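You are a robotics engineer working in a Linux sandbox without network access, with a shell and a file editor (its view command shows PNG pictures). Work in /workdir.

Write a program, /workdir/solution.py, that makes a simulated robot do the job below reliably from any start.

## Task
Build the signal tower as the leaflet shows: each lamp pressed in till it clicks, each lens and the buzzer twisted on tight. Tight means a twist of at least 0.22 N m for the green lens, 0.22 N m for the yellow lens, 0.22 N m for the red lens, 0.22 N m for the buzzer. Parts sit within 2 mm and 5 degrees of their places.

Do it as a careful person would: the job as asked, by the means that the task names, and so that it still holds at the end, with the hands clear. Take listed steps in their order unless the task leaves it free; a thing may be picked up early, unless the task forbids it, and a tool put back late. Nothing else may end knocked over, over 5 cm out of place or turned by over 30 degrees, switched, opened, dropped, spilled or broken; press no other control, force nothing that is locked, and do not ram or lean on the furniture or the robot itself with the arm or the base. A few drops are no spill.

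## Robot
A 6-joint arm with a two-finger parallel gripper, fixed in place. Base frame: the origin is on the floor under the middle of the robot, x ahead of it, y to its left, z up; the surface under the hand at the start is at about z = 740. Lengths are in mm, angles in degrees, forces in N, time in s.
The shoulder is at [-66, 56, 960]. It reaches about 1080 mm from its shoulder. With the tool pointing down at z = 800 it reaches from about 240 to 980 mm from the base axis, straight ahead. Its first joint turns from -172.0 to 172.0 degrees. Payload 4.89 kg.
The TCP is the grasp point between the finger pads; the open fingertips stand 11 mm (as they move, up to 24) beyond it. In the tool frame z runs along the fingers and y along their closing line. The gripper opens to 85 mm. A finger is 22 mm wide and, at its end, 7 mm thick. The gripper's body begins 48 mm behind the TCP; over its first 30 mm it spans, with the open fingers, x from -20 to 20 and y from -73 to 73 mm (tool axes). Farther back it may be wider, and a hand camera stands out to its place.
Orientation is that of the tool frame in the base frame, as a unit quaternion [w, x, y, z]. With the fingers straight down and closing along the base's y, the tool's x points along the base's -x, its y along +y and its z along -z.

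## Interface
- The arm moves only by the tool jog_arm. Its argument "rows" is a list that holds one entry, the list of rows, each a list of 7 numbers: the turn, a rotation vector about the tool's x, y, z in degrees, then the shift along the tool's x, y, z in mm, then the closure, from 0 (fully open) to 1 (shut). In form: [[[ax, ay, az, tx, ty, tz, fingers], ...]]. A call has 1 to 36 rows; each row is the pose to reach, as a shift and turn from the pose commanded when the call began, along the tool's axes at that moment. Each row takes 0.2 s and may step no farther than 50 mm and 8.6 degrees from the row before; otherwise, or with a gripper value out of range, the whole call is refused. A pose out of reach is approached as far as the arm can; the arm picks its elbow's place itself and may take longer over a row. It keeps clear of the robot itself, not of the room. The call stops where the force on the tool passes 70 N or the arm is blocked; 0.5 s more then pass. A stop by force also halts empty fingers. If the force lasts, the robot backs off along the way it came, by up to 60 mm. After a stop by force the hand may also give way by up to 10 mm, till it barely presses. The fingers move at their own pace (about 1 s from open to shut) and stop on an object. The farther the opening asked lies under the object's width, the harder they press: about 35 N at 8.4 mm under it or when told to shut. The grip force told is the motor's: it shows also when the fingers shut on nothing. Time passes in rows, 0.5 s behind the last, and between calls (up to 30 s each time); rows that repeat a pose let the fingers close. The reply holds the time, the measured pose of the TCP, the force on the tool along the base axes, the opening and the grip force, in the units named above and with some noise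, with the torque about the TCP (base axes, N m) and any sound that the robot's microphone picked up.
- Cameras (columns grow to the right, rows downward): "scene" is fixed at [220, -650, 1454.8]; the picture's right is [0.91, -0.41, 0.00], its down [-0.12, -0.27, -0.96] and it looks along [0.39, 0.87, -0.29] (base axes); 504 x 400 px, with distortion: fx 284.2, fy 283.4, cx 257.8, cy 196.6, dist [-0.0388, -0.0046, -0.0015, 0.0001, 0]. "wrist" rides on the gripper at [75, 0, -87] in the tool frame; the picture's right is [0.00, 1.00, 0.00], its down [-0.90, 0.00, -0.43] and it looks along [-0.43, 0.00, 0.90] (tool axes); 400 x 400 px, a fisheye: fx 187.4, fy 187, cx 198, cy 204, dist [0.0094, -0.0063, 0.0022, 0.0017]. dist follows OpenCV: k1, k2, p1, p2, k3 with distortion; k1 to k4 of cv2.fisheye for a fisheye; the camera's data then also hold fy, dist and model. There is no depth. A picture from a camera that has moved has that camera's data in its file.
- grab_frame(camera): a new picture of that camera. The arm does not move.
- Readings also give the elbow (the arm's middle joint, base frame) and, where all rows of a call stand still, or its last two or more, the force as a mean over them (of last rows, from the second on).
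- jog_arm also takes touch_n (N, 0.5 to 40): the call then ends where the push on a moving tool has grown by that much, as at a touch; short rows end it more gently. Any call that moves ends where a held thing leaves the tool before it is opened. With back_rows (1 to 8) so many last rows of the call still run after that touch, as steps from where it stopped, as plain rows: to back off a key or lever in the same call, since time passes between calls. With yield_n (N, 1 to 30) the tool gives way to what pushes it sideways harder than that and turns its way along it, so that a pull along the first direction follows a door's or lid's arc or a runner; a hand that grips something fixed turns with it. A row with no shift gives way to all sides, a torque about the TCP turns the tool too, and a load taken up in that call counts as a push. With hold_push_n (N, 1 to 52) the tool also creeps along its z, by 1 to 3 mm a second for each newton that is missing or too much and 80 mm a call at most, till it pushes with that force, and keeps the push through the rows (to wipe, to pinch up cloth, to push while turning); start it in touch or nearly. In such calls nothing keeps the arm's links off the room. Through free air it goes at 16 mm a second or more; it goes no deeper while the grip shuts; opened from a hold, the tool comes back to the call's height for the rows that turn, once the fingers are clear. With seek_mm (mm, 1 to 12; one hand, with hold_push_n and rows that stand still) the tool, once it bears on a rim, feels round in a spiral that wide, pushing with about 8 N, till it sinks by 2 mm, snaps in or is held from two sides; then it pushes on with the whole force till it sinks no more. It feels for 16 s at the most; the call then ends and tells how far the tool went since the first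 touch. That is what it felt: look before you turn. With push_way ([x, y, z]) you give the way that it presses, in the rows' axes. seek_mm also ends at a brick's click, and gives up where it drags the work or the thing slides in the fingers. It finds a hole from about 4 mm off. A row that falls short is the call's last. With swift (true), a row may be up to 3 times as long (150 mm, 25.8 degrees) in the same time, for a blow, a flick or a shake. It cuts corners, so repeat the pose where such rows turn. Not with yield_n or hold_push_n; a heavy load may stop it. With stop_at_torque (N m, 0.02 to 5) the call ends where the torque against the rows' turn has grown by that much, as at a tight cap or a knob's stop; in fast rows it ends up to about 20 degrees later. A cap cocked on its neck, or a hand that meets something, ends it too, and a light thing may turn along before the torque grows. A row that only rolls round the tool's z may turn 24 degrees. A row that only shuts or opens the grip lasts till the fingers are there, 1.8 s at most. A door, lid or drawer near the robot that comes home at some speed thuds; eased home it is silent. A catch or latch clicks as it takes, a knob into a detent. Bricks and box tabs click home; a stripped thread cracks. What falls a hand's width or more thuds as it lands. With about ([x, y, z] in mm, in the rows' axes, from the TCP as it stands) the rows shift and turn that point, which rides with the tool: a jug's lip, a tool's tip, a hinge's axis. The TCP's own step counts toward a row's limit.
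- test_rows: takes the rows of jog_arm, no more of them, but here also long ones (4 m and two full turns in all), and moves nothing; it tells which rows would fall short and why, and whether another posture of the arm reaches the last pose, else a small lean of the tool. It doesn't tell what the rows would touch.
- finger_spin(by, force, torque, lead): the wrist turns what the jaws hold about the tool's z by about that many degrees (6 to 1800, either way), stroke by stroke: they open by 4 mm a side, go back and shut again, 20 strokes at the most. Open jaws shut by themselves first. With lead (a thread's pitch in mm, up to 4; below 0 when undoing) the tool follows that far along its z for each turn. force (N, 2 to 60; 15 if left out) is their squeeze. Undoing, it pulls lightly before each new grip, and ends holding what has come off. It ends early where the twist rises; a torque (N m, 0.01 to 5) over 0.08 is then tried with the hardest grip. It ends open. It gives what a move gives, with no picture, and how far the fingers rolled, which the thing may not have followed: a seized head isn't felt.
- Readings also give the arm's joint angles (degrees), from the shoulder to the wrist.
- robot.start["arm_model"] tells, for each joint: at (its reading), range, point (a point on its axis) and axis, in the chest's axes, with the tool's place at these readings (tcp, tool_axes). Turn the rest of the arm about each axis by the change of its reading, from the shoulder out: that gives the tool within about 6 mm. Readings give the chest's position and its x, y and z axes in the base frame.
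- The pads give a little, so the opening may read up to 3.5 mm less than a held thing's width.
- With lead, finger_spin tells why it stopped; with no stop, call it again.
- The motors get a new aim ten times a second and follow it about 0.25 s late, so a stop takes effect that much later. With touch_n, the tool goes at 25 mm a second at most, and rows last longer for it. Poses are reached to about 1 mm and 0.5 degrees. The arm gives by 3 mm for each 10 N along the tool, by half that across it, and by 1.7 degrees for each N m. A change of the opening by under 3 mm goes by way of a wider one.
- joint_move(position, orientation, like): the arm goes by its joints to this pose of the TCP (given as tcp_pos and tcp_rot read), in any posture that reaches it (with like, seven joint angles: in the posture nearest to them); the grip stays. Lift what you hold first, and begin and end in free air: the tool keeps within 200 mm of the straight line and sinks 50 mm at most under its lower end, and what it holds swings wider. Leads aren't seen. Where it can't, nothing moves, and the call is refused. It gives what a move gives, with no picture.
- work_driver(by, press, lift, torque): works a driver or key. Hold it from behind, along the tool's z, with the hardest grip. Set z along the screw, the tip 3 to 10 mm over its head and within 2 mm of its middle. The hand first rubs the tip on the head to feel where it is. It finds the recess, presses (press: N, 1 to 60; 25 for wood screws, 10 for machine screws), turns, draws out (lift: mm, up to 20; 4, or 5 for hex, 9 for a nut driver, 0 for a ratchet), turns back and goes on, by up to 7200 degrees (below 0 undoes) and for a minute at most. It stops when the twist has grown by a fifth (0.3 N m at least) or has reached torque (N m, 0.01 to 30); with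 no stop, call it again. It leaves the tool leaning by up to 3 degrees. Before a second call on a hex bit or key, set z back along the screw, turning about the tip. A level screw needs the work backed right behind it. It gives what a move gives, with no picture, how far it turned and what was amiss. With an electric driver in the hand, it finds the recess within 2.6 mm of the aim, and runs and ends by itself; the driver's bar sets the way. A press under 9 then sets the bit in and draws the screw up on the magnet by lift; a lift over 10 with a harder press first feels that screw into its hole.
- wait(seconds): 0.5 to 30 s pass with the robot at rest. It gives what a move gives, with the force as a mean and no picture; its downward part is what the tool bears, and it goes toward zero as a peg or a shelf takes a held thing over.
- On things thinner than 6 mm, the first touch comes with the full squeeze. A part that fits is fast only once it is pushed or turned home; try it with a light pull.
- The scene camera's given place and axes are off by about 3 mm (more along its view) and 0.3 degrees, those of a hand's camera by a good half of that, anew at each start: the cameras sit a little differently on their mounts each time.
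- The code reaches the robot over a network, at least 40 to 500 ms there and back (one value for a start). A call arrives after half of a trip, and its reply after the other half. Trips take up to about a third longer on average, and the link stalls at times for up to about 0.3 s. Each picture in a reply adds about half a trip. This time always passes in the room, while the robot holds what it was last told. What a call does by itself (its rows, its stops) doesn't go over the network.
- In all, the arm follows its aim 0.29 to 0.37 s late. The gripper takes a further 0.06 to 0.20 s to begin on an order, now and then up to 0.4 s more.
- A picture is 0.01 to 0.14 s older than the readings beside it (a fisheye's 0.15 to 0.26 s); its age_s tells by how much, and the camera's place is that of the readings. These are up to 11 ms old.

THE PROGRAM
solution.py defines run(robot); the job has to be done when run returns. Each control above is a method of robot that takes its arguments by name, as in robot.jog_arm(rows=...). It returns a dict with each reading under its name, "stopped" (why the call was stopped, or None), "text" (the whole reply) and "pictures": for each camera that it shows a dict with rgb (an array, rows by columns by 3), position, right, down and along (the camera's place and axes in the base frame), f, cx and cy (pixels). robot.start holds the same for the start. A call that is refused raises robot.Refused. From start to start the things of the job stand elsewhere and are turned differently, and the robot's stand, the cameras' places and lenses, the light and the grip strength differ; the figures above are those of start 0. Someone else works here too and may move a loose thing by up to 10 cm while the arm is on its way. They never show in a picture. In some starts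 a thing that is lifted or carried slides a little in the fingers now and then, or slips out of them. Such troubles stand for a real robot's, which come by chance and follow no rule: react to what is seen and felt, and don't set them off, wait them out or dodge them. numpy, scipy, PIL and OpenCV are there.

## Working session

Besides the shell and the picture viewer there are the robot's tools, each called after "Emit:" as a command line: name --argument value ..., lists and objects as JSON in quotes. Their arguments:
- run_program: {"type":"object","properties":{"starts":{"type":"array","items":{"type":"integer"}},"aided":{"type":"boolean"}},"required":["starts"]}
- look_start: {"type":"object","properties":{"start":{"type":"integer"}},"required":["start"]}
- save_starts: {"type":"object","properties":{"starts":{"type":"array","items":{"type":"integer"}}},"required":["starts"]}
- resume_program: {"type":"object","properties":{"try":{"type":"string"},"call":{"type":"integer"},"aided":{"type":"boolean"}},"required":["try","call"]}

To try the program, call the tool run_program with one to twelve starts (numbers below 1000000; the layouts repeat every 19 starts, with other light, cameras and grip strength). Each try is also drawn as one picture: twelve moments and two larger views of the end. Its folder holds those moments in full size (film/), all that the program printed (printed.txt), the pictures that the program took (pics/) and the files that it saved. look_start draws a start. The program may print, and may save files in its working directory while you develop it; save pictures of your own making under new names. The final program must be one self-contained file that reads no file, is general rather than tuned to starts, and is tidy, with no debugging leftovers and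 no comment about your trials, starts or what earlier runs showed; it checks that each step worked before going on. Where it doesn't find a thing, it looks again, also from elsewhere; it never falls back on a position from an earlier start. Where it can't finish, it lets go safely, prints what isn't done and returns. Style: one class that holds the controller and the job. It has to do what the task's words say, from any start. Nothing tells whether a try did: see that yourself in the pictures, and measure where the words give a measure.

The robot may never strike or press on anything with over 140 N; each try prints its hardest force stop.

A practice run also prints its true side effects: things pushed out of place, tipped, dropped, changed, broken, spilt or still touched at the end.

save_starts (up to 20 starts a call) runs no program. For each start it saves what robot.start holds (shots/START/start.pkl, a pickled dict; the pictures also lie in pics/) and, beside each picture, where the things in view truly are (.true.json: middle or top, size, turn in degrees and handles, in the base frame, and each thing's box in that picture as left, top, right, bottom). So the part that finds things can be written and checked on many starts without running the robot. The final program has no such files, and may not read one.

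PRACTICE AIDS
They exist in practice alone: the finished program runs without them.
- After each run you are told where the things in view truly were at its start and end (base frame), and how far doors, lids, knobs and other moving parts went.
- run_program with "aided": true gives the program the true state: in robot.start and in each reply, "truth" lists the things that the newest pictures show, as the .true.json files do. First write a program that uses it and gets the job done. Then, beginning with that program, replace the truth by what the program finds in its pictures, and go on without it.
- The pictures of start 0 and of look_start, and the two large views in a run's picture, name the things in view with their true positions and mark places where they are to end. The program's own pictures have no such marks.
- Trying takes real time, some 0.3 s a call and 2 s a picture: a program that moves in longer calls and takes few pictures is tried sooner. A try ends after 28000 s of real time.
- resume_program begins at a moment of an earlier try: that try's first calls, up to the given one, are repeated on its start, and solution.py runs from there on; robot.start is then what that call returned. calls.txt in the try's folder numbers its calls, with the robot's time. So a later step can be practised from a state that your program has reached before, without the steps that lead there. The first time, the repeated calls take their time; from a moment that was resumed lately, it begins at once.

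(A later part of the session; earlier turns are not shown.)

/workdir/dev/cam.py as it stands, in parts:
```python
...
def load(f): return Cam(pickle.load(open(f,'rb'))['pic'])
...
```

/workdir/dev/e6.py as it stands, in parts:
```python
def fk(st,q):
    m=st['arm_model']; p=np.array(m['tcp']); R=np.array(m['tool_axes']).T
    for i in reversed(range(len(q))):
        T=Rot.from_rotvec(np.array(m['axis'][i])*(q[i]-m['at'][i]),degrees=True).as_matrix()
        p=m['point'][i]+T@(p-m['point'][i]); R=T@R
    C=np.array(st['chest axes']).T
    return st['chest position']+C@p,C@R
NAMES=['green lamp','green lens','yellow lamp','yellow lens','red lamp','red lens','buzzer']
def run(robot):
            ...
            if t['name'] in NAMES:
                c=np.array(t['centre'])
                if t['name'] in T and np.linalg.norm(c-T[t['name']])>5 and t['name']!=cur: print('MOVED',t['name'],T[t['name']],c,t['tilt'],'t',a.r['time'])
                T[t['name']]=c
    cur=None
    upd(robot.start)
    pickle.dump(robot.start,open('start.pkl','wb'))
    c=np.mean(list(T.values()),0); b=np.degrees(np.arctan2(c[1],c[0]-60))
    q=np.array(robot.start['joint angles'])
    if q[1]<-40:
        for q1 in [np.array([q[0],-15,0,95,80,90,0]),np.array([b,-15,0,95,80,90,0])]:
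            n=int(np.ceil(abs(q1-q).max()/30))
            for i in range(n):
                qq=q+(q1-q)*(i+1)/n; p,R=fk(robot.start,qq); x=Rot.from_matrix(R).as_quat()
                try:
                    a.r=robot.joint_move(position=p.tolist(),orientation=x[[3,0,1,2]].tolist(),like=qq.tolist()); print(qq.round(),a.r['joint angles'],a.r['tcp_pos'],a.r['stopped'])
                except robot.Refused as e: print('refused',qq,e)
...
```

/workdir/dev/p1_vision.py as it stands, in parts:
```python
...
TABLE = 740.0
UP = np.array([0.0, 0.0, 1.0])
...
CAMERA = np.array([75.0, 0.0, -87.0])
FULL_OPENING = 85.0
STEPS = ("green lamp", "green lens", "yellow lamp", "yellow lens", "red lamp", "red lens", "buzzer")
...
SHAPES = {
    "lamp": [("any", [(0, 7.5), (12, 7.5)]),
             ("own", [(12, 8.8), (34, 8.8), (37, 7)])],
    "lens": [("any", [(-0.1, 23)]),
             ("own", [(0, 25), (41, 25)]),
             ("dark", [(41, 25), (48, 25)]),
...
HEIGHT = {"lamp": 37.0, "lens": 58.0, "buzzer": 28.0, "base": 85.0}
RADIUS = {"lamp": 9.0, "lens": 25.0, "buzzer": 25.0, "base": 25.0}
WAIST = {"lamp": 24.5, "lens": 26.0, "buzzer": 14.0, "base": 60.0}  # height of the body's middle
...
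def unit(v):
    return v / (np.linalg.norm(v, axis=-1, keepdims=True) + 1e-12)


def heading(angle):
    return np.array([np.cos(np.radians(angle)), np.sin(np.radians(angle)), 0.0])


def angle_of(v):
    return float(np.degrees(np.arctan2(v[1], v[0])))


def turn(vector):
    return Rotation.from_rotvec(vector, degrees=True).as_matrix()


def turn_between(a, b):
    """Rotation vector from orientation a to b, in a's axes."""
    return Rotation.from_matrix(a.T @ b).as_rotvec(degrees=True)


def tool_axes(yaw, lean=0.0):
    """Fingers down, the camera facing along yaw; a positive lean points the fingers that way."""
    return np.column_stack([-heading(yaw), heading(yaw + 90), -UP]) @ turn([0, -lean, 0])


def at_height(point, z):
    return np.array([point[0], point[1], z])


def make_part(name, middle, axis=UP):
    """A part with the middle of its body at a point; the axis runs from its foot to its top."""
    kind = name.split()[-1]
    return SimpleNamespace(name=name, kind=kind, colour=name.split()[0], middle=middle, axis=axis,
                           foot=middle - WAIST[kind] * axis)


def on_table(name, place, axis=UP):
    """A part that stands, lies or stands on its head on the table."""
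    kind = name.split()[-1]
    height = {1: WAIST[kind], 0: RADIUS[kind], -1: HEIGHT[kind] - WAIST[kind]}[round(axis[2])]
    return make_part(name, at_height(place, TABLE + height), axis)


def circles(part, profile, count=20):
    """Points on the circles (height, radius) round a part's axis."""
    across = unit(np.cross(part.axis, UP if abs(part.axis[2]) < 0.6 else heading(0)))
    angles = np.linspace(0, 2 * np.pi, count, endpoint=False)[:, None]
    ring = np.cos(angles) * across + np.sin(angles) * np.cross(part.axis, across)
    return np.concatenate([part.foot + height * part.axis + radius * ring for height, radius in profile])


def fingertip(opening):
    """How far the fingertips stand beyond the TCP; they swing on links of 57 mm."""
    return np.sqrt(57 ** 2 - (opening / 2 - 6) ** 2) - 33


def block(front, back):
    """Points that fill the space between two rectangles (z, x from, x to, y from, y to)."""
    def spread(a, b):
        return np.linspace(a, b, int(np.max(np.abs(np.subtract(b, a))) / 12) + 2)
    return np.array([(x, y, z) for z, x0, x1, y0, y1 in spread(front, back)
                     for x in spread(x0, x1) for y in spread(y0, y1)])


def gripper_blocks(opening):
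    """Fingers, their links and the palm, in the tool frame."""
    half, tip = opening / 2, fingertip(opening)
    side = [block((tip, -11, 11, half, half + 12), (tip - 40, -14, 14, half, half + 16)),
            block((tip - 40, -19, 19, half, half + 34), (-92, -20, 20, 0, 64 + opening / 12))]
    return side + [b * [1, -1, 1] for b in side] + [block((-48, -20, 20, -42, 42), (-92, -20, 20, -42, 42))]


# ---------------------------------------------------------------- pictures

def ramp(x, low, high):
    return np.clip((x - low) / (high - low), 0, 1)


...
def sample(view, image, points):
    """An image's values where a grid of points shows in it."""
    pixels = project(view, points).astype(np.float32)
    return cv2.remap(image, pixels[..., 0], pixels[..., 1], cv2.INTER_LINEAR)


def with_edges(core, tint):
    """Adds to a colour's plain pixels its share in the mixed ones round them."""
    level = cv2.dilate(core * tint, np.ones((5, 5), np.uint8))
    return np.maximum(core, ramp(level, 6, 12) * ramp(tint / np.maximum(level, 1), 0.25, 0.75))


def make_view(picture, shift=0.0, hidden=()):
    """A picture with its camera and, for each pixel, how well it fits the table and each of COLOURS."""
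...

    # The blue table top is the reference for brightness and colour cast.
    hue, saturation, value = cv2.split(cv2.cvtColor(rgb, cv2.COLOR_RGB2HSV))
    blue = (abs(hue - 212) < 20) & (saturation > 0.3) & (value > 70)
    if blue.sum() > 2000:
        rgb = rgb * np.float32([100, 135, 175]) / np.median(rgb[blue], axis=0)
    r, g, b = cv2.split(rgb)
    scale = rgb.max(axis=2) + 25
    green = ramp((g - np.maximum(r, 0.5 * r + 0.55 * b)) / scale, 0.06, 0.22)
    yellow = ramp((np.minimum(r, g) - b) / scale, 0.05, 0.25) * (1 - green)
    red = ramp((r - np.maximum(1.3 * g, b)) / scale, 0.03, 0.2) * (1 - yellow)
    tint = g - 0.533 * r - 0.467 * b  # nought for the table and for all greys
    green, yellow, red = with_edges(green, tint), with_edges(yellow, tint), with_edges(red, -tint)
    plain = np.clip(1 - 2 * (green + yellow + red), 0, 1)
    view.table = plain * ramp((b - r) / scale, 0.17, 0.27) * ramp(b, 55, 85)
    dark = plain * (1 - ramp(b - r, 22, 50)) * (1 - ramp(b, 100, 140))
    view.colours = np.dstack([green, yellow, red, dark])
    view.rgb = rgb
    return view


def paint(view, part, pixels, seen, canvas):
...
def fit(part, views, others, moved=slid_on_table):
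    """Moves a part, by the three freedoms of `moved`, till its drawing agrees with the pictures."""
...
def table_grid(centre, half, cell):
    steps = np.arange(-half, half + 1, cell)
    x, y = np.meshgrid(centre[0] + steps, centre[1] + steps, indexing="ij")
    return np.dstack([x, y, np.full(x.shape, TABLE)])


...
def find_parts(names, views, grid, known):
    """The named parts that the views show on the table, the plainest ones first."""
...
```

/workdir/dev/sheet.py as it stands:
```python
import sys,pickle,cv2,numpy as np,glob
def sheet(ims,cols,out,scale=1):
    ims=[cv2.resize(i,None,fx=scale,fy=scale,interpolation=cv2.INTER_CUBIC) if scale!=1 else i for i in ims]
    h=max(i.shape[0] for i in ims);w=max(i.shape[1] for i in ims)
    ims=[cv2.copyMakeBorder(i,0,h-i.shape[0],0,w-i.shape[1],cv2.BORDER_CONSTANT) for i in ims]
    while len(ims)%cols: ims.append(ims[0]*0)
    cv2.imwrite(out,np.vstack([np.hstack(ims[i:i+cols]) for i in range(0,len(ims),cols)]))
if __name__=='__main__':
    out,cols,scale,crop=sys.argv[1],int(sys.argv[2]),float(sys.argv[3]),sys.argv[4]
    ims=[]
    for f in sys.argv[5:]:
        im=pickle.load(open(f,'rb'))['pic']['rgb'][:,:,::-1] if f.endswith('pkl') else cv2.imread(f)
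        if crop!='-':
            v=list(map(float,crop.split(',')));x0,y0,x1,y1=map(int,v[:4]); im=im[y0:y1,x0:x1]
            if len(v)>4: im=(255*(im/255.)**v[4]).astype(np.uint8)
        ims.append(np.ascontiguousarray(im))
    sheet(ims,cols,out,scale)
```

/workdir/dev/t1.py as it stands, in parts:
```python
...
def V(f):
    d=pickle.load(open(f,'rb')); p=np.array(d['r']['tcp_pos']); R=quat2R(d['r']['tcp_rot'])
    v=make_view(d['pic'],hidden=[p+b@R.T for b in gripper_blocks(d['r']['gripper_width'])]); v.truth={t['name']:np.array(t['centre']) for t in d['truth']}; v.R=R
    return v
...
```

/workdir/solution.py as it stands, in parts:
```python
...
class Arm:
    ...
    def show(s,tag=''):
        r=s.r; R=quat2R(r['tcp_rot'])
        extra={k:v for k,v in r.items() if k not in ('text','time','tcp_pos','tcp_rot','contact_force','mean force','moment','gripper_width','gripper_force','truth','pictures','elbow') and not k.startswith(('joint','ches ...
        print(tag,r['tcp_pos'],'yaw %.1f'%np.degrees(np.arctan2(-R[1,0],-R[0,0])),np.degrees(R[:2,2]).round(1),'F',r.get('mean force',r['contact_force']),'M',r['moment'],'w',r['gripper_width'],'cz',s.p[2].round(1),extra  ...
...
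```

View /workdir/view/a.png

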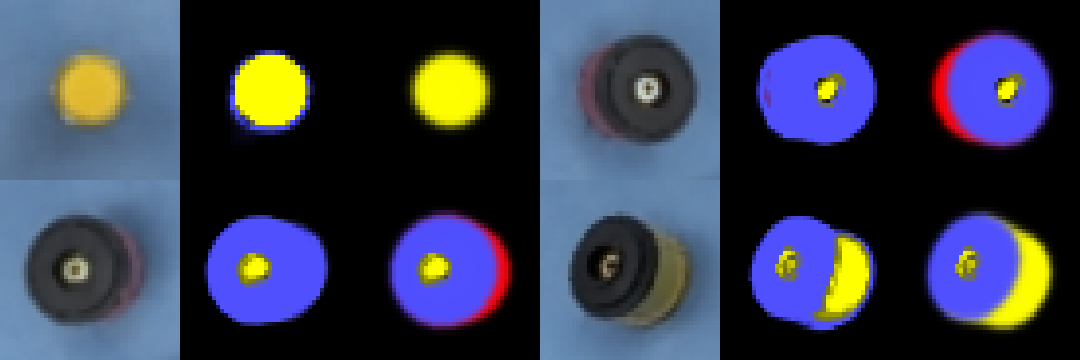

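```bash
cd /workdir; python3 - <<'EOF'
s=open('dev/p1_vision.py').read()
i=s.index("    green = ramp("); j=s.index("    view.colours =")
s=s[:i]+'''    tint = g - 0.533 * r - 0.467 * b  # nought for the table and for all greys
    green = ramp((g - np.maximum(r, 0.5 * r + 0.55 * b)) / scale, 0.06, 0.22)
    yellow = ramp((np.minimum(r, g) - b) / scale, 0.05, 0.25) * (1 - green)
    red = ramp(-tint / scale, 0.05, 0.11) * ramp(r - g, 2, 10)
    green, yellow, red = with_edges(green, tint), with_edges(yellow, tint), with_edges(red, -tint)
    plain = np.clip(1 - 2 * (green + yellow + red), 0, 1)
    view.table = plain * ramp((b - r) / scale, 0.17, 0.27) * ramp(b, 55, 85)
    fringe = (1 - cv2.erode(plain, np.ones((5, 5), np.uint8))) * ramp(g, 65, 90)
    dark = plain * (1 - fringe) * (1 - ramp(b - r, 22, 50)) * (1 - ramp(b, 100, 140))
'''+s[j:]
s=s.replace('''    """Adds to a colour's plain pixels its share in the mixed ones round them."""
    level = cv2.dilate(core * tint, np.ones((5, 5), np.uint8))
    return np.maximum(core, ramp(level, 6, 12) * ramp(tint / np.maximum(level, 1), 0.25, 0.75))''','''    """A colour's share in its plain pixels and in the mixed ones round them."""
    level = cv2.dilate(core * tint, np.ones((5, 5), np.uint8))
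    return ramp(level, 4, 9) * ramp(tint / np.maximum(level, 1), 0.2, 0.7)''')
open('dev/p1_vision.py','w').write(s)
EOF
cd dev; python3 t1.py | awk '{printf "%s; ", $0} END{print ""}' | sed 's/ 1.0 / /g; s/  */ /g'
cat > p2_job.py <<'EOF'


# ---------------------------------------------------------------- the robot and its job

SEAT = TABLE + 75.0  # where the first lamp and the first lens sit
STOREY = 48.0
SOCKET_DEPTH = 10.0
GRIP_HEIGHT = {"lamp": 29.0, "lens": 34.0, "buzzer": 18.0}  # of the pinch point over the part's foot
OPENING = {"lamp": 36.0, "lens": 68.0, "buzzer": 68.0}
PINCH_DEPTH = 11.0  # of the pinch point behind the fingertips
OVER_PARTS = TABLE + 75.0
LOOK_HEIGHT = TABLE + 188.0


class SignalTowerJob:
    """Finds the parts with the hand's camera and builds them up on the base."""

    def __init__(self, robot):
        self.robot = robot
        self.opening = FULL_OPENING
        self.heard = ""
        self.read(robot.start)
        self.read_arm_model()
        self.camera_shift = np.zeros(3)  # error of the hand camera's mount, in the tool frame
        self.centre = None  # of the place where the parts stand
        self.ground = None  # what else stands on the table
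        self.tower = []
        self.loose = {}
        self.held = None  # the part in the fingers, in the tool frame

    # ------------------------------------------------------------ moving

    def read(self, reply):
        self.reply = reply
        self.position = np.array(reply["tcp_pos"], float)
        self.axes = Rotation.from_quat(np.roll(reply["tcp_rot"], -1)).as_matrix()
        self.push = reply.get("mean force", reply["contact_force"])[2]
        self.heard += f" {reply.get('heard', '')}"

    @staticmethod
    def poses_between(start, end, step, turn_step):
        shift, rotation = end[0] - start[0], turn_between(start[1], end[1])
        count = int(np.ceil(max(np.linalg.norm(shift) / step, np.linalg.norm(rotation) / turn_step, 0.1)))
        return [(start[0] + t * shift, start[1] @ turn(t * rotation)) for t in np.arange(1, count + 1) / count]

    def jog(self, poses, **options):
        """Leads the tool through poses; returns why it was stopped, or None."""
        for first in range(0, len(poses), 36):
            rows = [np.r_[turn_between(self.axes, axes), (position - self.position) @ self.axes,
                          1 - self.opening / FULL_OPENING].tolist() for position, axes in poses[first:first + 36]]
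            self.read(self.robot.jog_arm(rows=[rows], **options))
            if self.held and self.reply["gripper_width"] < 1.3 * RADIUS[self.held.kind]:
                name, self.held = self.held.name, None
                raise RuntimeError(f"the {name} left the fingers")
            if self.reply["stopped"]:
                break
        return self.reply["stopped"]

    def move(self, position, axes=None, step=25.0, **options):
        goal = (position, self.axes if axes is None else axes)
        return self.jog(self.poses_between((self.position, self.axes), goal, step, 7.0) + [goal] * 2, **options)

    def rest(self, rows=3, **options):
        return self.jog([(self.position, self.axes)] * rows, **options)

    def set_fingers(self, opening):
        self.opening = opening
        self.rest()

    def settle(self, position, axes, tolerance=0.35):
        """Works off the joints' play till the tool stands right over a place."""
        for attempt in range(5):
            error, rotation = position - self.position, turn_between(self.axes, axes)
            askew = attempt == 0 and np.linalg.norm(rotation[:2]) > 0.4
            if np.linalg.norm(error[:2]) < tolerance and abs(error[2]) < 1 and not askew:
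                break
            gain = 1.0 if np.linalg.norm(error) > 2 else 0.6
            self.move(self.position + gain * error, self.axes @ turn(0.7 * askew * rotation))

    def ease_off(self):
        """Takes the push out of the arm, so that it doesn't spring down when the fingers open."""
        for _ in range(3):
            if self.push > 2.5:
                self.move(self.position + 0.33 * self.push * UP)

    # ------------------------------------------------------------ reach and clearance

    def read_arm_model(self):
        start = self.robot.start
        model = start["arm_model"]
        points, axes = np.array(model["point"]), np.array(model["axis"])
        self.arm = SimpleNamespace(
            model=model, origin=start["chest position"] + points[0] @ np.array(start["chest axes"]),
            upper=np.linalg.norm(np.cross(points[3] - points[1], axes[1])),
            fore=np.linalg.norm(np.cross(points[4] - points[3], axes[1])),
            side=(points[5] - points[0]) @ axes[1], wrist=abs((points[6] - points[5]) @ axes[5]),
            tool=(model["tcp"] - points[5]) @ axes[6])

    def pose_at(self, joints):
        """The tool's pose at given joint angles."""
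        model, chest = self.arm.model, np.array(self.robot.start["chest axes"]).T
        position, axes = np.array(model["tcp"]), np.array(model["tool_axes"]).T
        for i in reversed(range(len(joints))):
            rotation = turn(np.multiply(model["axis"][i], joints[i] - model["at"][i]))
            position, axes = model["point"][i] + rotation @ (position - model["point"][i]), rotation @ axes
        return self.robot.start["chest position"] + chest @ position, chest @ axes

    def bearing(self, point):
        return angle_of(point - self.arm.origin)

    def posture(self, position, axes):
        """Where the wrist's joints and the elbow stand at a pose, and whether the arm can take it."""
        arm, along = self.arm, axes[:, 2]
        third = position - arm.tool * along
        radius = max(np.linalg.norm((third - arm.origin)[:2]), arm.side)
        swing = self.bearing(third) - np.degrees(np.arcsin(arm.side / radius))
        left = heading(swing + 90)
        outward = unit(np.cross(along, left))
        second = third - arm.wrist * outward
        first = second - arm.side * left
        span = np.linalg.norm(first - arm.origin)
        line = (first - arm.origin) / span
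        share = min((span ** 2 + arm.upper ** 2 - arm.fore ** 2) / (2 * span), arm.upper)
        elbow = arm.origin + share * line + np.sqrt(arm.upper ** 2 - share ** 2) * np.cross(line, left)
        roll = angle_of([-axes[:, 0] @ outward, axes[:, 1] @ outward])
        possible = (230 < span < arm.upper + arm.fore - 10 and abs(roll) < 160 and abs(along @ left) < 0.92
                    and along @ unit(first - elbow) > -0.6)
        return SimpleNamespace(wrist=(first, second, third), elbow=elbow, roll=roll, possible=possible)

    def hand_points(self, opening, held):
        """Points all over the gripper, its camera and what it holds, in the tool frame."""
        if held is None:
            return np.concatenate(gripper_blocks(opening) + HAND_BOXES)
        outline = [circles(held, profile, 12) for _, profile in SHAPES[held.kind]]
        return np.concatenate(gripper_blocks(2 * RADIUS[held.kind]) + HAND_BOXES + outline)

    def distances(self, points, parts):
        """How far points are from the given parts, and how far from all else on the table."""
        to_parts = np.full(len(points), 500.0)
        for part in parts:
            offset = points - part.foot
            level = offset @ part.axis
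            radial = np.sqrt(np.maximum((offset ** 2).sum(axis=1) - level ** 2, 0))
            for height, radius in [(HEIGHT[part.kind], RADIUS[part.kind])] + [(6, 35)] * (part.kind == "base"):
                to_parts = np.minimum(to_parts, corner_distance(radial - radius, np.maximum(level - height, -level)))
        if self.ground is None:
            return to_parts, TABLE + LEAFLET_HEIGHT - points[:, 2] * 0
        cells = ((points - self.ground.grid[0, 0])[:, :2] / CELL).T
        low, tall = (ndimage.map_coordinates(distance, cells, order=1, mode="nearest")
                     for distance in (self.ground.to_low, self.ground.to_tall))
        height = points[:, 2] - TABLE
        leaning_card = np.maximum(0.89 * tall + 0.45 * height, height - LEAFLET_HEIGHT)
        return to_parts, np.minimum(corner_distance(low, height - 14), leaning_card)

    def clearance(self, position, axes, hand, parts):
        """The least gap round the hand and arm at a pose; far below nought if it is out of reach."""
        posture = self.posture(position, axes)
        if not posture.possible:
            return -500.0
        first, second, third = posture.wrist
        hand = position + hand @ axes.T
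        wrist = np.concatenate([np.linspace(position - 185 * axes[:, 2], third, 3), np.linspace(third, second, 4),
                                np.linspace(second, first, 5)])
        forearm = np.linspace(first, posture.elbow, 12)
        to_parts, to_ground = self.distances(np.concatenate([hand, wrist, forearm]), parts)
        gaps = np.minimum(to_parts, to_ground)
        behind_fingers = (hand - position) @ axes[:, 2] < -14
        return min(gaps[:len(hand)].min(), gaps[len(hand):-len(forearm)].min() - 62, to_parts[-len(forearm):].min() - 55,
                   hand[behind_fingers, 2].min() - TABLE + 3, wrist[:, 2].min() - TABLE - 62)

    def others(self, name=None):
        return self.tower + [part for part in self.loose.values() if part.name != name]

    def drawn_in(self, position, axes):
        """The position nearest to a given one, toward the robot, that is within reach."""
        for _ in range(40):
            if self.posture(position, axes).possible:
                break
            position = position - 10 * heading(self.bearing(position))
        return position

    def route(self, goal, height):
        """Poses that lead up to a height, across, and down to the goal, never rolling past the wrist's stop."""
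        start = (self.position, self.axes)
        rise, fall = [(self.drawn_in(at_height(p, max(height, p[2])), axes), axes) for p, axes in (start, goal)]
        rolls = [self.posture(*pose).roll for pose in (rise, fall)]
        unrolled = [(p, axes @ turn(-roll * UP)) for (p, axes), roll in zip((rise, fall), rolls)]
        swing = turn_between(unrolled[0][1], unrolled[1][1])
        count = int(max(np.linalg.norm(fall[0] - rise[0]) / 28, (np.linalg.norm(swing) + abs(np.diff(rolls)[0])) / 7.5)) + 1
        across = [(rise[0] + t * (fall[0] - rise[0]),
                   unrolled[0][1] @ turn(t * swing) @ turn(np.interp(t, [0, 1], rolls) * UP))
                  for t in np.arange(1, count + 1) / count]
        return self.poses_between(start, rise, 20, 7) + [rise] + across + [fall] + self.poses_between(fall, goal, 20, 7)

    def travel(self, position, axes):
        """Goes to a pose by the lowest way that is clear of everything."""
        parts = self.others()
        hand = self.hand_points(max(self.opening, self.reply["gripper_width"]), self.held)
        ends = [(self.position, self.axes), (position, axes)]
        needed = min(16, min(self.clearance(*pose, hand, parts) for pose in ends) - 1.5)
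        lowest = max(OVER_PARTS - min((hand @ a[2]).min() for _, a in ends), min(self.position[2], position[2]))
        best_gap, best = -np.inf, None
        for height in np.arange(lowest, max(lowest, TABLE + 370) + 1, 20):
            poses = self.route(ends[1], height)
            gap = min(self.clearance(*pose, hand, parts) for pose in poses)
            if gap > best_gap:
                best_gap, best = gap, poses
            if gap >= max(needed, -20):
                break
        if best_gap < max(min(needed, 3), -100):
            raise RuntimeError("there is no clear way for the hand")
        if self.jog(best + ends[1:] * 2):
            raise RuntimeError(f"the hand was stopped on its way ({self.reply['stopped']})")
        if np.linalg.norm(self.position - position) > 10:
            raise RuntimeError("the hand fell short of its goal")

    # ------------------------------------------------------------ looking

    def look(self, hide_fingers=True):
        picture = self.robot.grab_frame(camera="wrist")["pictures"]["wrist"]
        blocks = gripper_blocks(self.reply["gripper_width"]) if hide_fingers else []
        return make_view(picture, self.axes @ self.camera_shift, [self.position + b @ self.axes.T for b in blocks])

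    def face(self, bearing):
        """Raises the arm, elbow up, and swings it round to a bearing."""
        joints = np.array(self.reply["joint angles"], float)
        for swing in (joints[0], np.clip(bearing - 15, -165, 165)):
            goal = np.array([swing, -8, 0, 98, 90, 90, 0])
            for step in np.linspace(joints, goal, int(np.abs(goal - joints)[:6].max() / 35) + 2)[1:]:
                position, axes = self.pose_at(step)
                try:
                    self.read(self.robot.joint_move(position=position.tolist(), like=step.tolist(),
                                                    orientation=np.roll(Rotation.from_matrix(axes).as_quat(), 1).tolist()))
                except self.robot.Refused:
                    continue
            joints = goal
        if np.abs(self.reply["joint angles"] - joints).max() > 10:
            raise RuntimeError("the arm can't turn to the table")

    def spot_parts(self, views):
        """Roughly where the green parts, and the coloured ones near them, stand; None if no view shows them."""
        grid = table_grid(self.arm.origin, 1150, 5.0)
        spots = [[], [], []]
        for view in views:
            table = ndimage.uniform_filter(sample(view, view.table * view.valid, grid + 20 * UP), 25)
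            for channel in range(3):
                colour = sample(view, view.colours[..., channel] * view.valid, grid + 20 * UP)
                labels, _ = ndimage.label((colour > 0.5) & (table > 0.5))
                spots[channel] += [grid[box].mean(axis=(0, 1)) for box in ndimage.find_objects(labels)
                                   if 3 <= min(labels[box].shape) and max(labels[box].shape) < 30]
        if not spots[0]:
            return None
        every = np.array(sum(spots, []))
        return max((every[np.linalg.norm(every - green, axis=1) < 330] for green in spots[0]), key=len).mean(axis=0)

    def find_workplace(self):
        """Turns toward the parts, looking all round if the first pictures don't show them."""
        self.centre = self.spot_parts([make_view(picture) for picture in self.robot.start["pictures"].values()])
        for bearing in [self.bearing(self.centre)] * (self.centre is not None) + [0, 55, 110, -55, -110]:
            self.face(bearing)
            self.move(self.position, tool_axes(bearing, 20))
            self.centre = self.spot_parts([self.look()])
            if self.centre is not None:
                return
        raise RuntimeError("the parts are nowhere to be seen")

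    def survey(self, names):
        """Finds the named parts from high up, and from further places while any is missing."""
        bearing = self.bearing(self.centre)
        grid = table_grid(self.centre, 600, CELL)
        self.loose, self.opening, views = {}, FULL_OPENING, []
        for places in SURVEY_PLACES:
            for ahead, left in places:
                axes = tool_axes(bearing - left / 8, np.clip(-ahead / 8, 0, 25))
                camera = at_height(self.centre + ahead * heading(bearing) + left * heading(bearing + 90), TABLE + 410)
                self.travel(self.drawn_in(camera - axes @ CAMERA, axes), axes)
                views.append(self.look())
            self.loose.update(find_parts([n for n in names if n not in self.loose], views[-3:], grid, self.others()))
            if len(self.loose) == len(names):
                break
        self.map_ground(views, grid)

    def map_ground(self, views, grid):
        """Maps how far each place is from low things, such as the lamp rack, and from wide ones, such as the leaflets."""
        free = np.max([sample(view, view.table * view.valid, grid) for view in views], axis=0) > 0.3
        for part in self.others():
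            reach = {"base": 50, "lamp": 20}.get(part.kind, 38) + 14 * (abs(part.axis[2]) < 0.5)
            free |= np.linalg.norm((grid - part.middle)[..., :2], axis=2) < reach
        free = ndimage.binary_closing(free, np.ones((5, 5)))  # tape lines and specks are no obstacles
        tall = ndimage.binary_opening(~free, np.ones((13, 13)))
        to_low, to_tall = (CELL * (ndimage.distance_transform_edt(~taken) - ndimage.distance_transform_edt(taken))
                           for taken in (~free, tall))
        self.ground = SimpleNamespace(grid=grid, to_low=to_low, to_tall=to_tall)

    def refit(self, part, view):
        """A part's pose as a close view shows it, or None if it isn't there any more."""
        others = [other for other in self.others() if other.name != part.name]
        seen = fit(part, [view], others)
        return seen if seen.match > 0.6 and np.linalg.norm(seen.middle - part.middle) < 15 else None

    def measure_base(self):
        """Looks straight down on the base with the hand turned four ways, which also shows the camera's error."""
        base, equations, places = self.loose["base"], [], []
        for offset in (-125, -60, 50, 110):
            axes = tool_axes(self.bearing(base.middle) + offset)
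            self.travel(at_height(base.middle, TABLE + 225) - axes @ CAMERA, axes)
            base = self.refit(base, self.look())
            if base is None:
                raise RuntimeError("the base doesn't show from close by")
            equations.append(np.hstack([np.eye(2), -self.axes[:2, :2]]))
            places.append(base.middle[:2])
        solution, misfit = np.linalg.lstsq(np.vstack(equations), np.concatenate(places), rcond=None)[:2]
        if misfit[0] > 4:
            raise RuntimeError("the views of the base disagree")
        self.camera_shift[:2] += solution[2:]
        self.tower = [on_table("base", solution[:2])]
        self.centre = self.tower[0].foot
        del self.loose["base"]

    def look_down_on(self, part, yaw):
        """Measures a part from straight above, or from as nearly above as the arm gets."""
        hand, parts, bearing = self.hand_points(self.opening, None), self.others(), self.bearing(part.middle)
        choices = [(at_height(part.middle, LOOK_HEIGHT + rise), tool_axes(yaw + offset))
                   for rise in (0, 50, 110, 170) for offset in (0, 30, -30, 60, -60, 90, -90)]
        choices += [(at_height(part.middle - back * heading(bearing), LOOK_HEIGHT + rise), tool_axes(bearing, 30))
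                    for rise in (0, 80, 160) for back in range(0, 300, 25)]
        for camera, axes in choices:
            if self.clearance(camera - axes @ CAMERA, axes, hand, parts) > 12:
                self.travel(camera - axes @ CAMERA, axes)
                return self.refit(part, self.look())
        raise RuntimeError(f"the camera can't get near the {part.name}")

    # ------------------------------------------------------------ picking and setting down

    @staticmethod
    def grasp_position(part, axes):
        """Where the TCP stands to pinch a part, with the fingers' corners clear of the table."""
        tip = fingertip(2 * RADIUS[part.kind])
        pinch = part.foot + GRIP_HEIGHT[part.kind] * UP if part.axis[2] > 0.5 else part.middle
        position = pinch - (tip - PINCH_DEPTH) * axes[:, 2]
        corner = position[2] + tip * axes[2, 2] - 11 * abs(axes[2, 0])
        return position + max(0, TABLE + 2.5 - corner) * UP

    def hover(self, position, axes, hand):
        """The pose over a low one at which the hand is above all loose parts."""
        return at_height(position, max(position[2] + 20, OVER_PARTS - (hand @ axes[2]).min())), axes

    def descent_clearance(self, position, axes, hand, parts):
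        gap = self.clearance(position, axes, hand, parts)
        if gap > 0:
            for point in np.linspace(position, self.hover(position, axes, hand)[0], 4)[1:]:
                gap = min(gap, self.clearance(point, axes, hand, parts))
        return gap

    def grasps(self, part, leans, parts):
        """The clear ways to take a part at the given leans, the best first."""
        hand, bearing = self.hand_points(OPENING[part.kind], None), self.bearing(part.middle)
        lying = abs(part.axis[2]) < 0.5
        found = []
        for yaw in angle_of(part.axis) + np.array([0, 180]) if lying else bearing + np.arange(-160, 150, 10):
            for lean in leans:
                axes = tool_axes(yaw, lean)
                gap = self.descent_clearance(self.grasp_position(part, axes), axes, hand, parts)
                if gap > 3:
                    merit = min(gap, 16) + 2 * heading(yaw) @ heading(bearing) - abs(lean) / 10
                    found.append(SimpleNamespace(yaw=yaw, axes=axes, gap=gap, merit=merit))
        return sorted(found, key=lambda grasp: -grasp.merit)

    def straight_grasp(self, part, extra=()):
        """The best grasp from straight above on an upright part, or None."""
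        found = self.grasps(part, [0], self.others(part.name) + list(extra)) if part.axis[2] > 0.5 else []
        return found[0] if found else None

    def pick(self, name, plan):
        """Takes a part from the table with the grasp that `plan` chooses for it."""
        self.opening = OPENING[self.loose[name].kind]
        part = self.look_down_on(self.loose[name], plan(self.loose[name]).yaw)
        grasp = part and plan(part)
        if not grasp:
            raise RuntimeError(f"the {name} isn't where it was")
        self.loose[name] = part
        position = self.grasp_position(part, grasp.axes)
        self.travel(*self.hover(position, grasp.axes, self.hand_points(self.opening, None)))
        self.check_in_place(part)
        if self.move(position, grasp.axes, touch_n=5):
            raise RuntimeError(f"the hand touched something on its way down to the {name}")
        self.settle(position, grasp.axes, 0.7)
        self.check_in_place(part)
        self.set_fingers(0)
        if abs(self.reply["gripper_width"] - 2 * RADIUS[part.kind] + 1) > 3:
            raise RuntimeError(f"the fingers didn't close on the {name}")
        del self.loose[name]
        self.held = make_part(name, (part.middle - self.position) @ self.axes * [1, 0, 1],
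                              unit(part.axis @ self.axes * [1, 0, 1]))
        self.look(False)

    def check_in_place(self, part):
        seen = self.refit(part, self.look())
        if seen is None or np.linalg.norm(seen.middle - part.middle) > 6:
            raise RuntimeError(f"the {part.name} isn't where it should be")

    def let_go(self):
        """Opens the fingers and lifts them clear of what they held."""
        self.ease_off()
        held, self.held = self.held, None
        self.set_fingers(OPENING[held.kind])
        self.move(self.position + 45 * UP, step=12)

    def holding_pose(self, held, part, yaw):
        """The pose, facing along yaw, in which the hand has what it holds at a given place."""
        level = part.axis @ tool_axes(yaw)
        axes = tool_axes(yaw, angle_of(held.axis[[2, 0]]) - angle_of(level[[2, 0]]))
        return part.middle - axes @ held.middle, axes

    def free_places(self, name):
        """Places on the table, in easy reach, with room round them."""
        points = self.ground.grid[::8, ::8].reshape(-1, 3)
        room = np.minimum(*self.distances(points, self.others(name)))
        to_tower = np.linalg.norm(points - self.centre, axis=1)
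        radius = np.linalg.norm((points - self.arm.origin)[:, :2], axis=1)
        merit = np.minimum(room, 90) - to_tower / 10
        usable = (room > 50) & (to_tower > 125) & (to_tower < 400) & (radius > 450) & (radius < 820)
        chosen = []
        for point in points[usable][np.argsort(-merit[usable])]:
            if len(chosen) < 5 and all(np.linalg.norm(point - other) > 70 for other in chosen):
                chosen.append(point)
        return chosen

    def plan_set_down(self, held):
        """Where and how to put a held part on the table: upright if the hand can lean so far, else on its side."""
        hand, parts = self.hand_points(OPENING[held.kind], None), self.others(held.name)
        for upright in (True, False):
            choices = []
            for place in self.free_places(held.name):
                for yaw in self.bearing(place) + np.arange(-150, 151, 30):
                    axis = UP if upright else -np.sign(held.axis[0]) * heading(yaw)
                    part = on_table(held.name, place, axis)
                    gap = self.descent_clearance(*self.holding_pose(held, part, yaw), hand, parts)
                    if gap > 5 and (upright or self.righting_grasps(part)):
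                        merit = min(gap, 16) - heading(yaw) @ self.axes[:, 0]
                        choices.append(SimpleNamespace(part=part, yaw=yaw, merit=merit))
                if choices:
                    return max(choices, key=lambda choice: choice.merit)
        return None

    def righting_grasps(self, part):
        """Grasps that come from a fallen part's top end, so that the hand can stand it up."""
        found = self.grasps(part, [-50, -42, -34, 34, 42], self.others(part.name))
        return [grasp for grasp in found if grasp.axes[:, 2] @ part.axis < -0.5]

    def fetching_grasp(self, part):
        """The best grasp on a part that is far off, hemmed in or fallen, or None."""
        if part.axis[2] > 0.5:
            found = self.grasps(part, [0, 15, -15, 25, -25, 35, -35, 43, 50], self.others(part.name))
        elif part.axis[2] < -0.5:
            found = self.grasps(part, [-45, -35, 35, 45], self.others(part.name))
        else:
            found = self.righting_grasps(part) or self.grasps(part, [0, 15, -15, 30, -30], self.others(part.name))
        return found[0] if found else None

    def set_down(self):
        """Puts the held part on a free place of the table."""
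        plan = self.plan_set_down(self.held)
        if plan is None:
            raise RuntimeError(f"there is no room for the {self.held.name}")
        position, axes = self.holding_pose(self.held, plan.part, plan.yaw)
        self.travel(*self.hover(position, axes, self.hand_points(0, self.held)))
        self.look(False)
        self.move(position + 8 * UP, axes, touch_n=4)
        self.move(position - 5 * UP, axes, step=1.5, touch_n=3)
        self.let_go()
        self.loose[plan.part.name] = plan.part

    def bring_to_hand(self, name, extra=()):
        """Moves or rights a part until it can be taken from straight above."""
        for _ in range(4):
            if self.straight_grasp(self.loose[name], extra):
                return
            if not self.fetching_grasp(self.loose[name]):
                break
            self.pick(name, self.fetching_grasp)
            self.set_down()
        raise RuntimeError(f"the {name} can't be brought to hand")

    # ------------------------------------------------------------ building

    def place_of(self, name):
        """A part as it sits in the finished tower."""
        seat = SEAT + STOREY * (STEPS.index(name) // 2)
        return make_part(name, at_height(self.centre, seat + WAIST[name.split()[-1]]))

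    def press_in(self, place):
        """Presses the held lamp into its socket till it clicks."""
        home, axes = self.holding_pose(self.held, place, self.bearing(self.centre))
        self.travel(home + (SOCKET_DEPTH + 20) * UP, axes)
        self.look(False)
        self.settle(home + (SOCKET_DEPTH + 3) * UP, axes)
        self.heard = ""
        self.move(self.position - (SOCKET_DEPTH + 8) * UP, step=1.5, touch_n=8)
        if "snap" not in self.heard and self.position[2] > home[2] + 4:
            self.rest(5, hold_push_n=12, seek_mm=3)
        if "snap" not in self.heard:
            self.rest(8, hold_push_n=18)
        if "snap" not in self.heard:
            raise RuntimeError(f"the {place.name} didn't click")

    def twist_on(self, place):
        """Sets the held lens or buzzer on its neck and twists it clockwise to its stop."""
        home, axes = self.holding_pose(self.held, place, self.bearing(self.centre) + 20)
        self.travel(home + ((HEIGHT["lamp"] if place.kind == "lens" else SOCKET_DEPTH) + 18) * UP, axes)
        self.look(False)
        self.move(home + 14 * UP, axes, touch_n=4)
        self.settle(home + 12 * UP, axes)
        self.move(self.position - 16 * UP, step=1.5, touch_n=5)
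        if self.position[2] > home[2] + 3.5:
            self.rest(5, hold_push_n=8, seek_mm=4)
        if self.position[2] > home[2] + 3.5:
            raise RuntimeError(f"the {place.name} doesn't go down over its neck")
        self.rest(4, hold_push_n=6)
        turned = 0
        while self.reply["moment"][2] < TIGHT:
            if turned > 150:
                raise RuntimeError(f"the {place.name} doesn't come tight")
            torque = self.reply["moment"][2]
            angle, pace = (10, 2.0) if torque < 0.1 else (8, 0.4)
            goal = (self.position + 0.2 * (self.push - 6) * UP, turn(-angle * UP) @ self.axes)
            self.jog(self.poses_between((self.position, self.axes), goal, 5, pace) + [goal] * 2,
                     stop_at_torque=TIGHT + 0.05 - torque)
            turned += angle

    def remaining(self):
        return [name for name in STEPS if all(part.name != name for part in self.tower)]

    def build(self):
        """Does whatever is left to do, from a fresh look at the table."""
        if self.centre is None:
            self.find_workplace()
        names = self.remaining() + ["base"] * (not self.tower)
        self.survey(names)
        if not self.tower:
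            if "base" not in self.loose:
                raise RuntimeError("the base is nowhere to be seen")
            self.measure_base()
        for name in self.remaining():
            if name in self.loose:
                self.bring_to_hand(name, [self.place_of(n) for n in STEPS[:STEPS.index(name)]])
        for name in self.remaining():
            if name not in self.loose:
                raise RuntimeError(f"the {name} is nowhere to be seen")
            self.bring_to_hand(name)
            self.pick(name, self.straight_grasp)
            place = self.place_of(name)
            self.press_in(place) if place.kind == "lamp" else self.twist_on(place)
            self.let_go()
            self.tower.append(place)
            self.check_in_place(place)

    def back_off(self):
        """Gets the hand empty and up in free air."""
        if not self.held:
            self.set_fingers(min(FULL_OPENING, max(self.opening, self.reply["gripper_width"] + 15)))
        self.move(self.drawn_in(self.position + 55 * UP, self.axes), step=12)
        if self.held:
            self.set_down()

    def run(self):
        for _ in range(6):
            try:
                self.build()
                break
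            except (RuntimeError, self.robot.Refused) as trouble:
                print(f"Looking again: {trouble}.")
                self.back_off()
        self.move(self.drawn_in(self.position + 40 * UP, self.axes))
        left = self.remaining()
        print("Not done: " + ", ".join(left) if left else "The signal tower is built.")


def run(robot):
    SignalTowerJob(robot).run()
EOF
python3 - <<'EOF'
s=open('p1_vision.py').read()
s=s.replace('''

# ---------------------------------------------------------------- pictures
''','''

def corner_distance(a, b):
    """Distance from a solid, given the distances beyond two of its faces; negative inside."""
    return np.hypot(np.maximum(a, 0), np.maximum(b, 0)) + np.minimum(np.maximum(a, b), 0)


# The camera, its bracket, the plug opposite and the gripper's round body, in the tool frame.
HAND_BOXES = [block((-79, 66, 100, -16, 16), (-117, 66, 100, -16, 16)),
              block((-102, 38, 66, -6, 6), (-126, 38, 66, -6, 6)),
              block((-79, -56, -32, -20, 20), (-123, -56, -32, -20, 20)),
              np.array([38 * heading(angle) - back * UP for angle in range(0, 360, 15) for back in range(90, 190, 16)])]


# ---------------------------------------------------------------- pictures
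''')
open('p1_vision.py','w').write(s)
s=open('p2_job.py').read()
s=s.replace('''LOOK_HEIGHT = TABLE + 188.0
''','''LOOK_HEIGHT = TABLE + 188.0
LEAFLET_HEIGHT = 270.0
TIGHT = 0.32
CELL = 3.0
# Rounds of camera places, ahead and to the left of the parts' middle as the robot sees it.
SURVEY_PLACES = ([(-60, -170), (-230, 0), (-60, 170)], [(40, 300), (60, 0), (40, -300)],
                 [(-250, -260), (-380, 0), (-250, 260)])
''').replace("return to_parts, TABLE + LEAFLET_HEIGHT - points[:, 2] * 0","return to_parts, points[:, 2] - TABLE - LEAFLET_HEIGHT")
open('p2_job.py','w').write(s)
EOF
cat > p3_dev.py <<'EOF'


import pickle, time, inspect
class DevJob(SignalTowerJob):
    def __init__(s, robot):
        s.logf=open('log.txt','w'); s.n=0; s.npic=0
        super().__init__(robot)
    def log(s,*a):
        print(*a,file=s.logf,flush=True)
    def who(s):
        skip={'read','jog','move','rest','who','look','run','build','log','<module>'}
        f=inspect.currentframe(); out=[]
        while f:
            if f.f_code.co_name not in skip and f.f_code.co_name not in out and 'self' in f.f_locals and f.f_locals['self'] is s: out.append(f.f_code.co_name)
            f=f.f_back
        return '<'.join(out[:2])
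    def read(s,r):
        super().read(r)
        extra={k:v for k,v in r.items() if k not in ('text','time','tcp_pos','tcp_rot','contact_force','mean force','moment','gripper_width','gripper_force','truth','pictures','elbow','arm_model') and not k.startswith(('joint','chest','stopped in')) and v}
        s.log(s.n,f"t{r['time']:.0f}",s.who(),r['tcp_pos'],'y%.1f'%angle_of(-s.axes[:,0]),'l%.1f'%np.degrees(np.arccos(min(1,-s.axes[2,2]))),'F',np.round(r.get('mean force',r['contact_force']),1).tolist(),'M',r['moment'][2],'w',r['gripper_width'],r['gripper_force'],str(extra)[:200] if extra else '')
        s.n+=1
    def look(s,hide_fingers=True):
        real=s.robot; got={}
        def grab(camera):
            got.update(real.grab_frame(camera=camera)); return got
        s.robot=SimpleNamespace(grab_frame=grab)
        try: v=super().look(hide_fingers)
        finally: s.robot=real
        s.truth={t['name']:t for t in got.get('truth',[])}
        pickle.dump(dict(pic=got['pictures']['wrist'],r={k:x for k,x in s.reply.items() if k!='pictures'},truth=got.get('truth',[]),shift=s.camera_shift,held=s.held,others=s.others(),who=s.who()),open(f'x_{s.n:03d}.pkl','wb'))
        note=''
        if s.held and s.held.name in s.truth:
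            t=s.truth[s.held.name]; c=s.held.foot+HEIGHT[s.held.kind]/2*s.held.axis
            note=f"HELD {s.held.name} true-est {((np.array(t['centre'])-s.position)@s.axes-c).round(1)} tilt {t['tilt']} est {np.degrees(np.arccos(min(1,(s.axes@s.held.axis)[2]))):.1f}"
        s.log(s.n,'PIC',s.who(),note); s.n+=1
        return v
    def err(s,p):
        t=s.truth.get(p.name)
        return ((p.foot+HEIGHT[p.kind]/2*p.axis-t['centre']).round(1),t['tilt']) if t else ''
    def refit(s,part,view):
        r=super().refit(part,view); q=r or fit(part,[view],[o for o in s.others() if o.name!=part.name])
        s.log('  FIT' if r else '  NOFIT',part.name,q.middle.round(2),'d %.1f'%np.linalg.norm(q.middle-part.middle),'m %.2f'%q.match,*s.err(q))
        return r
    def survey(s,names):
        t=time.time(); super().survey(names)
        for p in s.loose.values(): s.log('  SURVEY',p.name,p.middle.round(),p.axis.round(2),'m %.2f'%p.match,*s.err(p))
        if len(s.loose)<len(names): print('missing',[n for n in names if n not in s.loose])
    def measure_base(s):
        super().measure_base(); s.log('  BASE',s.centre.round(2),s.camera_shift.round(2))
    def set_down(s):
        print('set down',s.held.name,'at call',s.n); super().set_down()
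    def back_off(s):
        print('  at call',s.n); super().back_off()

def run(robot):
    t=time.process_time(); DevJob(robot).run(); print('cpu %.0f'%(time.process_time()-t))
EOF
cat > mk.sh <<'EOF'
cd /workdir/dev; cat p1_vision.py p2_job.py > sol.py; cat sol.py "$@" > ../solution.py; python3 -m py_compile ../solution.py
EOF
sh mk.sh p3_dev.py; python3 - <<'EOF'
from sol import *
import pickle
for s in (0,14,15):
    st=pickle.load(open(f'../shots/{s}/start.pkl','rb')); j=SignalTowerJob(SimpleNamespace(start=st))
    p=j.posture(j.position,j.axes); print(p.elbow.round(),st['elbow'],p.roll,st['joint angles'][6],p.possible)
print({k:v for k,v in vars(j.arm).items() if k!='model'})
print(tool_axes(0,30)[:,2])
import json
for s in range(19):
    st=pickle.load(open(f'../shots/{s}/start.pkl','rb')); j=SignalTowerJob(SimpleNamespace(start=st))
    T=[t['centre'] for t in json.load(open(f'../shots/{s}/pics/000_scene.true.json'))['things'] if t['name'] in STEPS]
    c=j.spot_parts([make_view(p) for p in st['pictures'].values()]); print(s,None if c is None else (c-np.mean(T,0))[:2].round(),end='; ')
EOF
```

```text
34 1.8; green lamp 0.92 [0.7 2.2] 0.97 [0.8 1.7]; green lens 0.9 [ 0.2 -0.1] 0.99 [0.2 1.1]; yellow lamp 0.86 [0.7 2.6] 0.94 [1.2 0.6]; yellow lens 0.85 [ 1.7 -0.3] 0.98 [0.3 1.3]; red lamp 0.95 [-1. 2.6] 0.96 [0.6 1.6]; red lens 0.94 [-0.5 2.4] 0.99 [0.3 0.9]; buzzer 0.96 [1.5 1.8] 0.99 [0.4 0.5]; base 0.97 [ 235.6 -675.6]; 19 1.7; green lamp 0.93 [2.2 1. ] 0.97 [1.4 1.9]; green lens 0.93 [2.1 1.9] 0.97 [1.5 1.9]; yellow lamp 0.9 [2.2 1.1] 0.95 [1.3 2.1]; yellow lens 0.89 [1. 1.] 0.99 [1.2 2.3]; red lamp 0.95 [2.1 2.7] 0.97 [1.9 2.6]; red lens 0.93 [0.8 2.5] 0.99 [0.5 3. ]; buzzer 0.96 [0.5 2.3] 0.99 [1. 2.2]; base 0.96 [366.3 678.6]; 20 2.0; green lamp 0.93 [ 0.2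 -0.6] 0.95 [0.4 0.8]; green lens 0.94 [ 1.8 -0.1] 0.99 [0.9 1.3]; yellow lamp 0.88 [1.4 0. ] 0.9 [1. 1.4]; red lamp 0.94 [-0.1 -0.7] 0.98 [-0.5 2. ]; red lens 0.94 [3.2 0. ] 0.96 [ 2.4 -0.6]; buzzer 0.98 [ 1.8 -0.7] 0.98 [1.5 0.3]; base 0.97 [679. 534.5]; yellow lens 0.92 [2. 0.9] 0.93 [1.6 2.6]; 22 2.3; green lamp 0.92 [ 3.3 -2.3] 0.97 [ 2.9 -2. ]; green lens 0.91 [ 3.4 -1.2] 0.99 [ 3.3 -1.4]; yellow lamp 0.86 [ 2.2 -3.1] 0.95 [ 2.9 -2.5]; yellow lens 0.83 [ 2.8 -0.6] 0.99 [ 2.7 -1.5]; red lamp 0.94 [ 3. -1.7] 0.98 [ 2.9 -1.7]; red lens 0.94 [ 2.8 -1.4] 0.99 [ 3.3 -1.6]; buzzer 0.93 [ 2.7 -2. ] 0.99 [ 2.7 -1.9]; base 0.97 [417.6 625.4]; [628.96 383.99 800. ] 0.99143064; [628.89 386.9 800. ] 0.9900029; [626.18 383.98 800. ] 0.9950901; 
[  75.   33. 1384.] [71.0, 36.4, 1385.1] 65.82700353974498 65.9 True
[ -13.   39. 1377.] [-10.9, 42.6, 1376.6] -27.974726738697974 -28.0 True
[ 135.   64. 1373.] [-34.6, -410.6, 980.3] -139.39938949046928 78.2 True
{'origin': array([6.010e+01, 1.000e-01, 9.601e+02]), 'upper': np.float64(425.0224686904782), 'fore': np.float64(391.98824443225453), 'side': np.float64(133.99179), 'wrist': np.float64(99.98958000000003), 'tool': np.float64(242.11183000000003)}
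[ 0.5        0.        -0.8660254]
0 [-27.  30.]; 1 [-132.   69.]; 2 [ 1. -9.]; 3 [-80.  -5.]; 4 [-18. -20.]; 5 [-3.  6.]; 6 [ 4. 33.]; 7 [-28. -82.]; 8 [-29.  18.]; 9 [-49.   8.]; 10 [-7. 48.]; 11 [ 11. -95.]; 12 [181.  74.]; 13 [ -88. -102.]; 14 [-5. 43.]; 15 [22. 23.]; 16 [-32. -91.]; 17 [  38. -102.]; 18 [-27. -24.]; 
```

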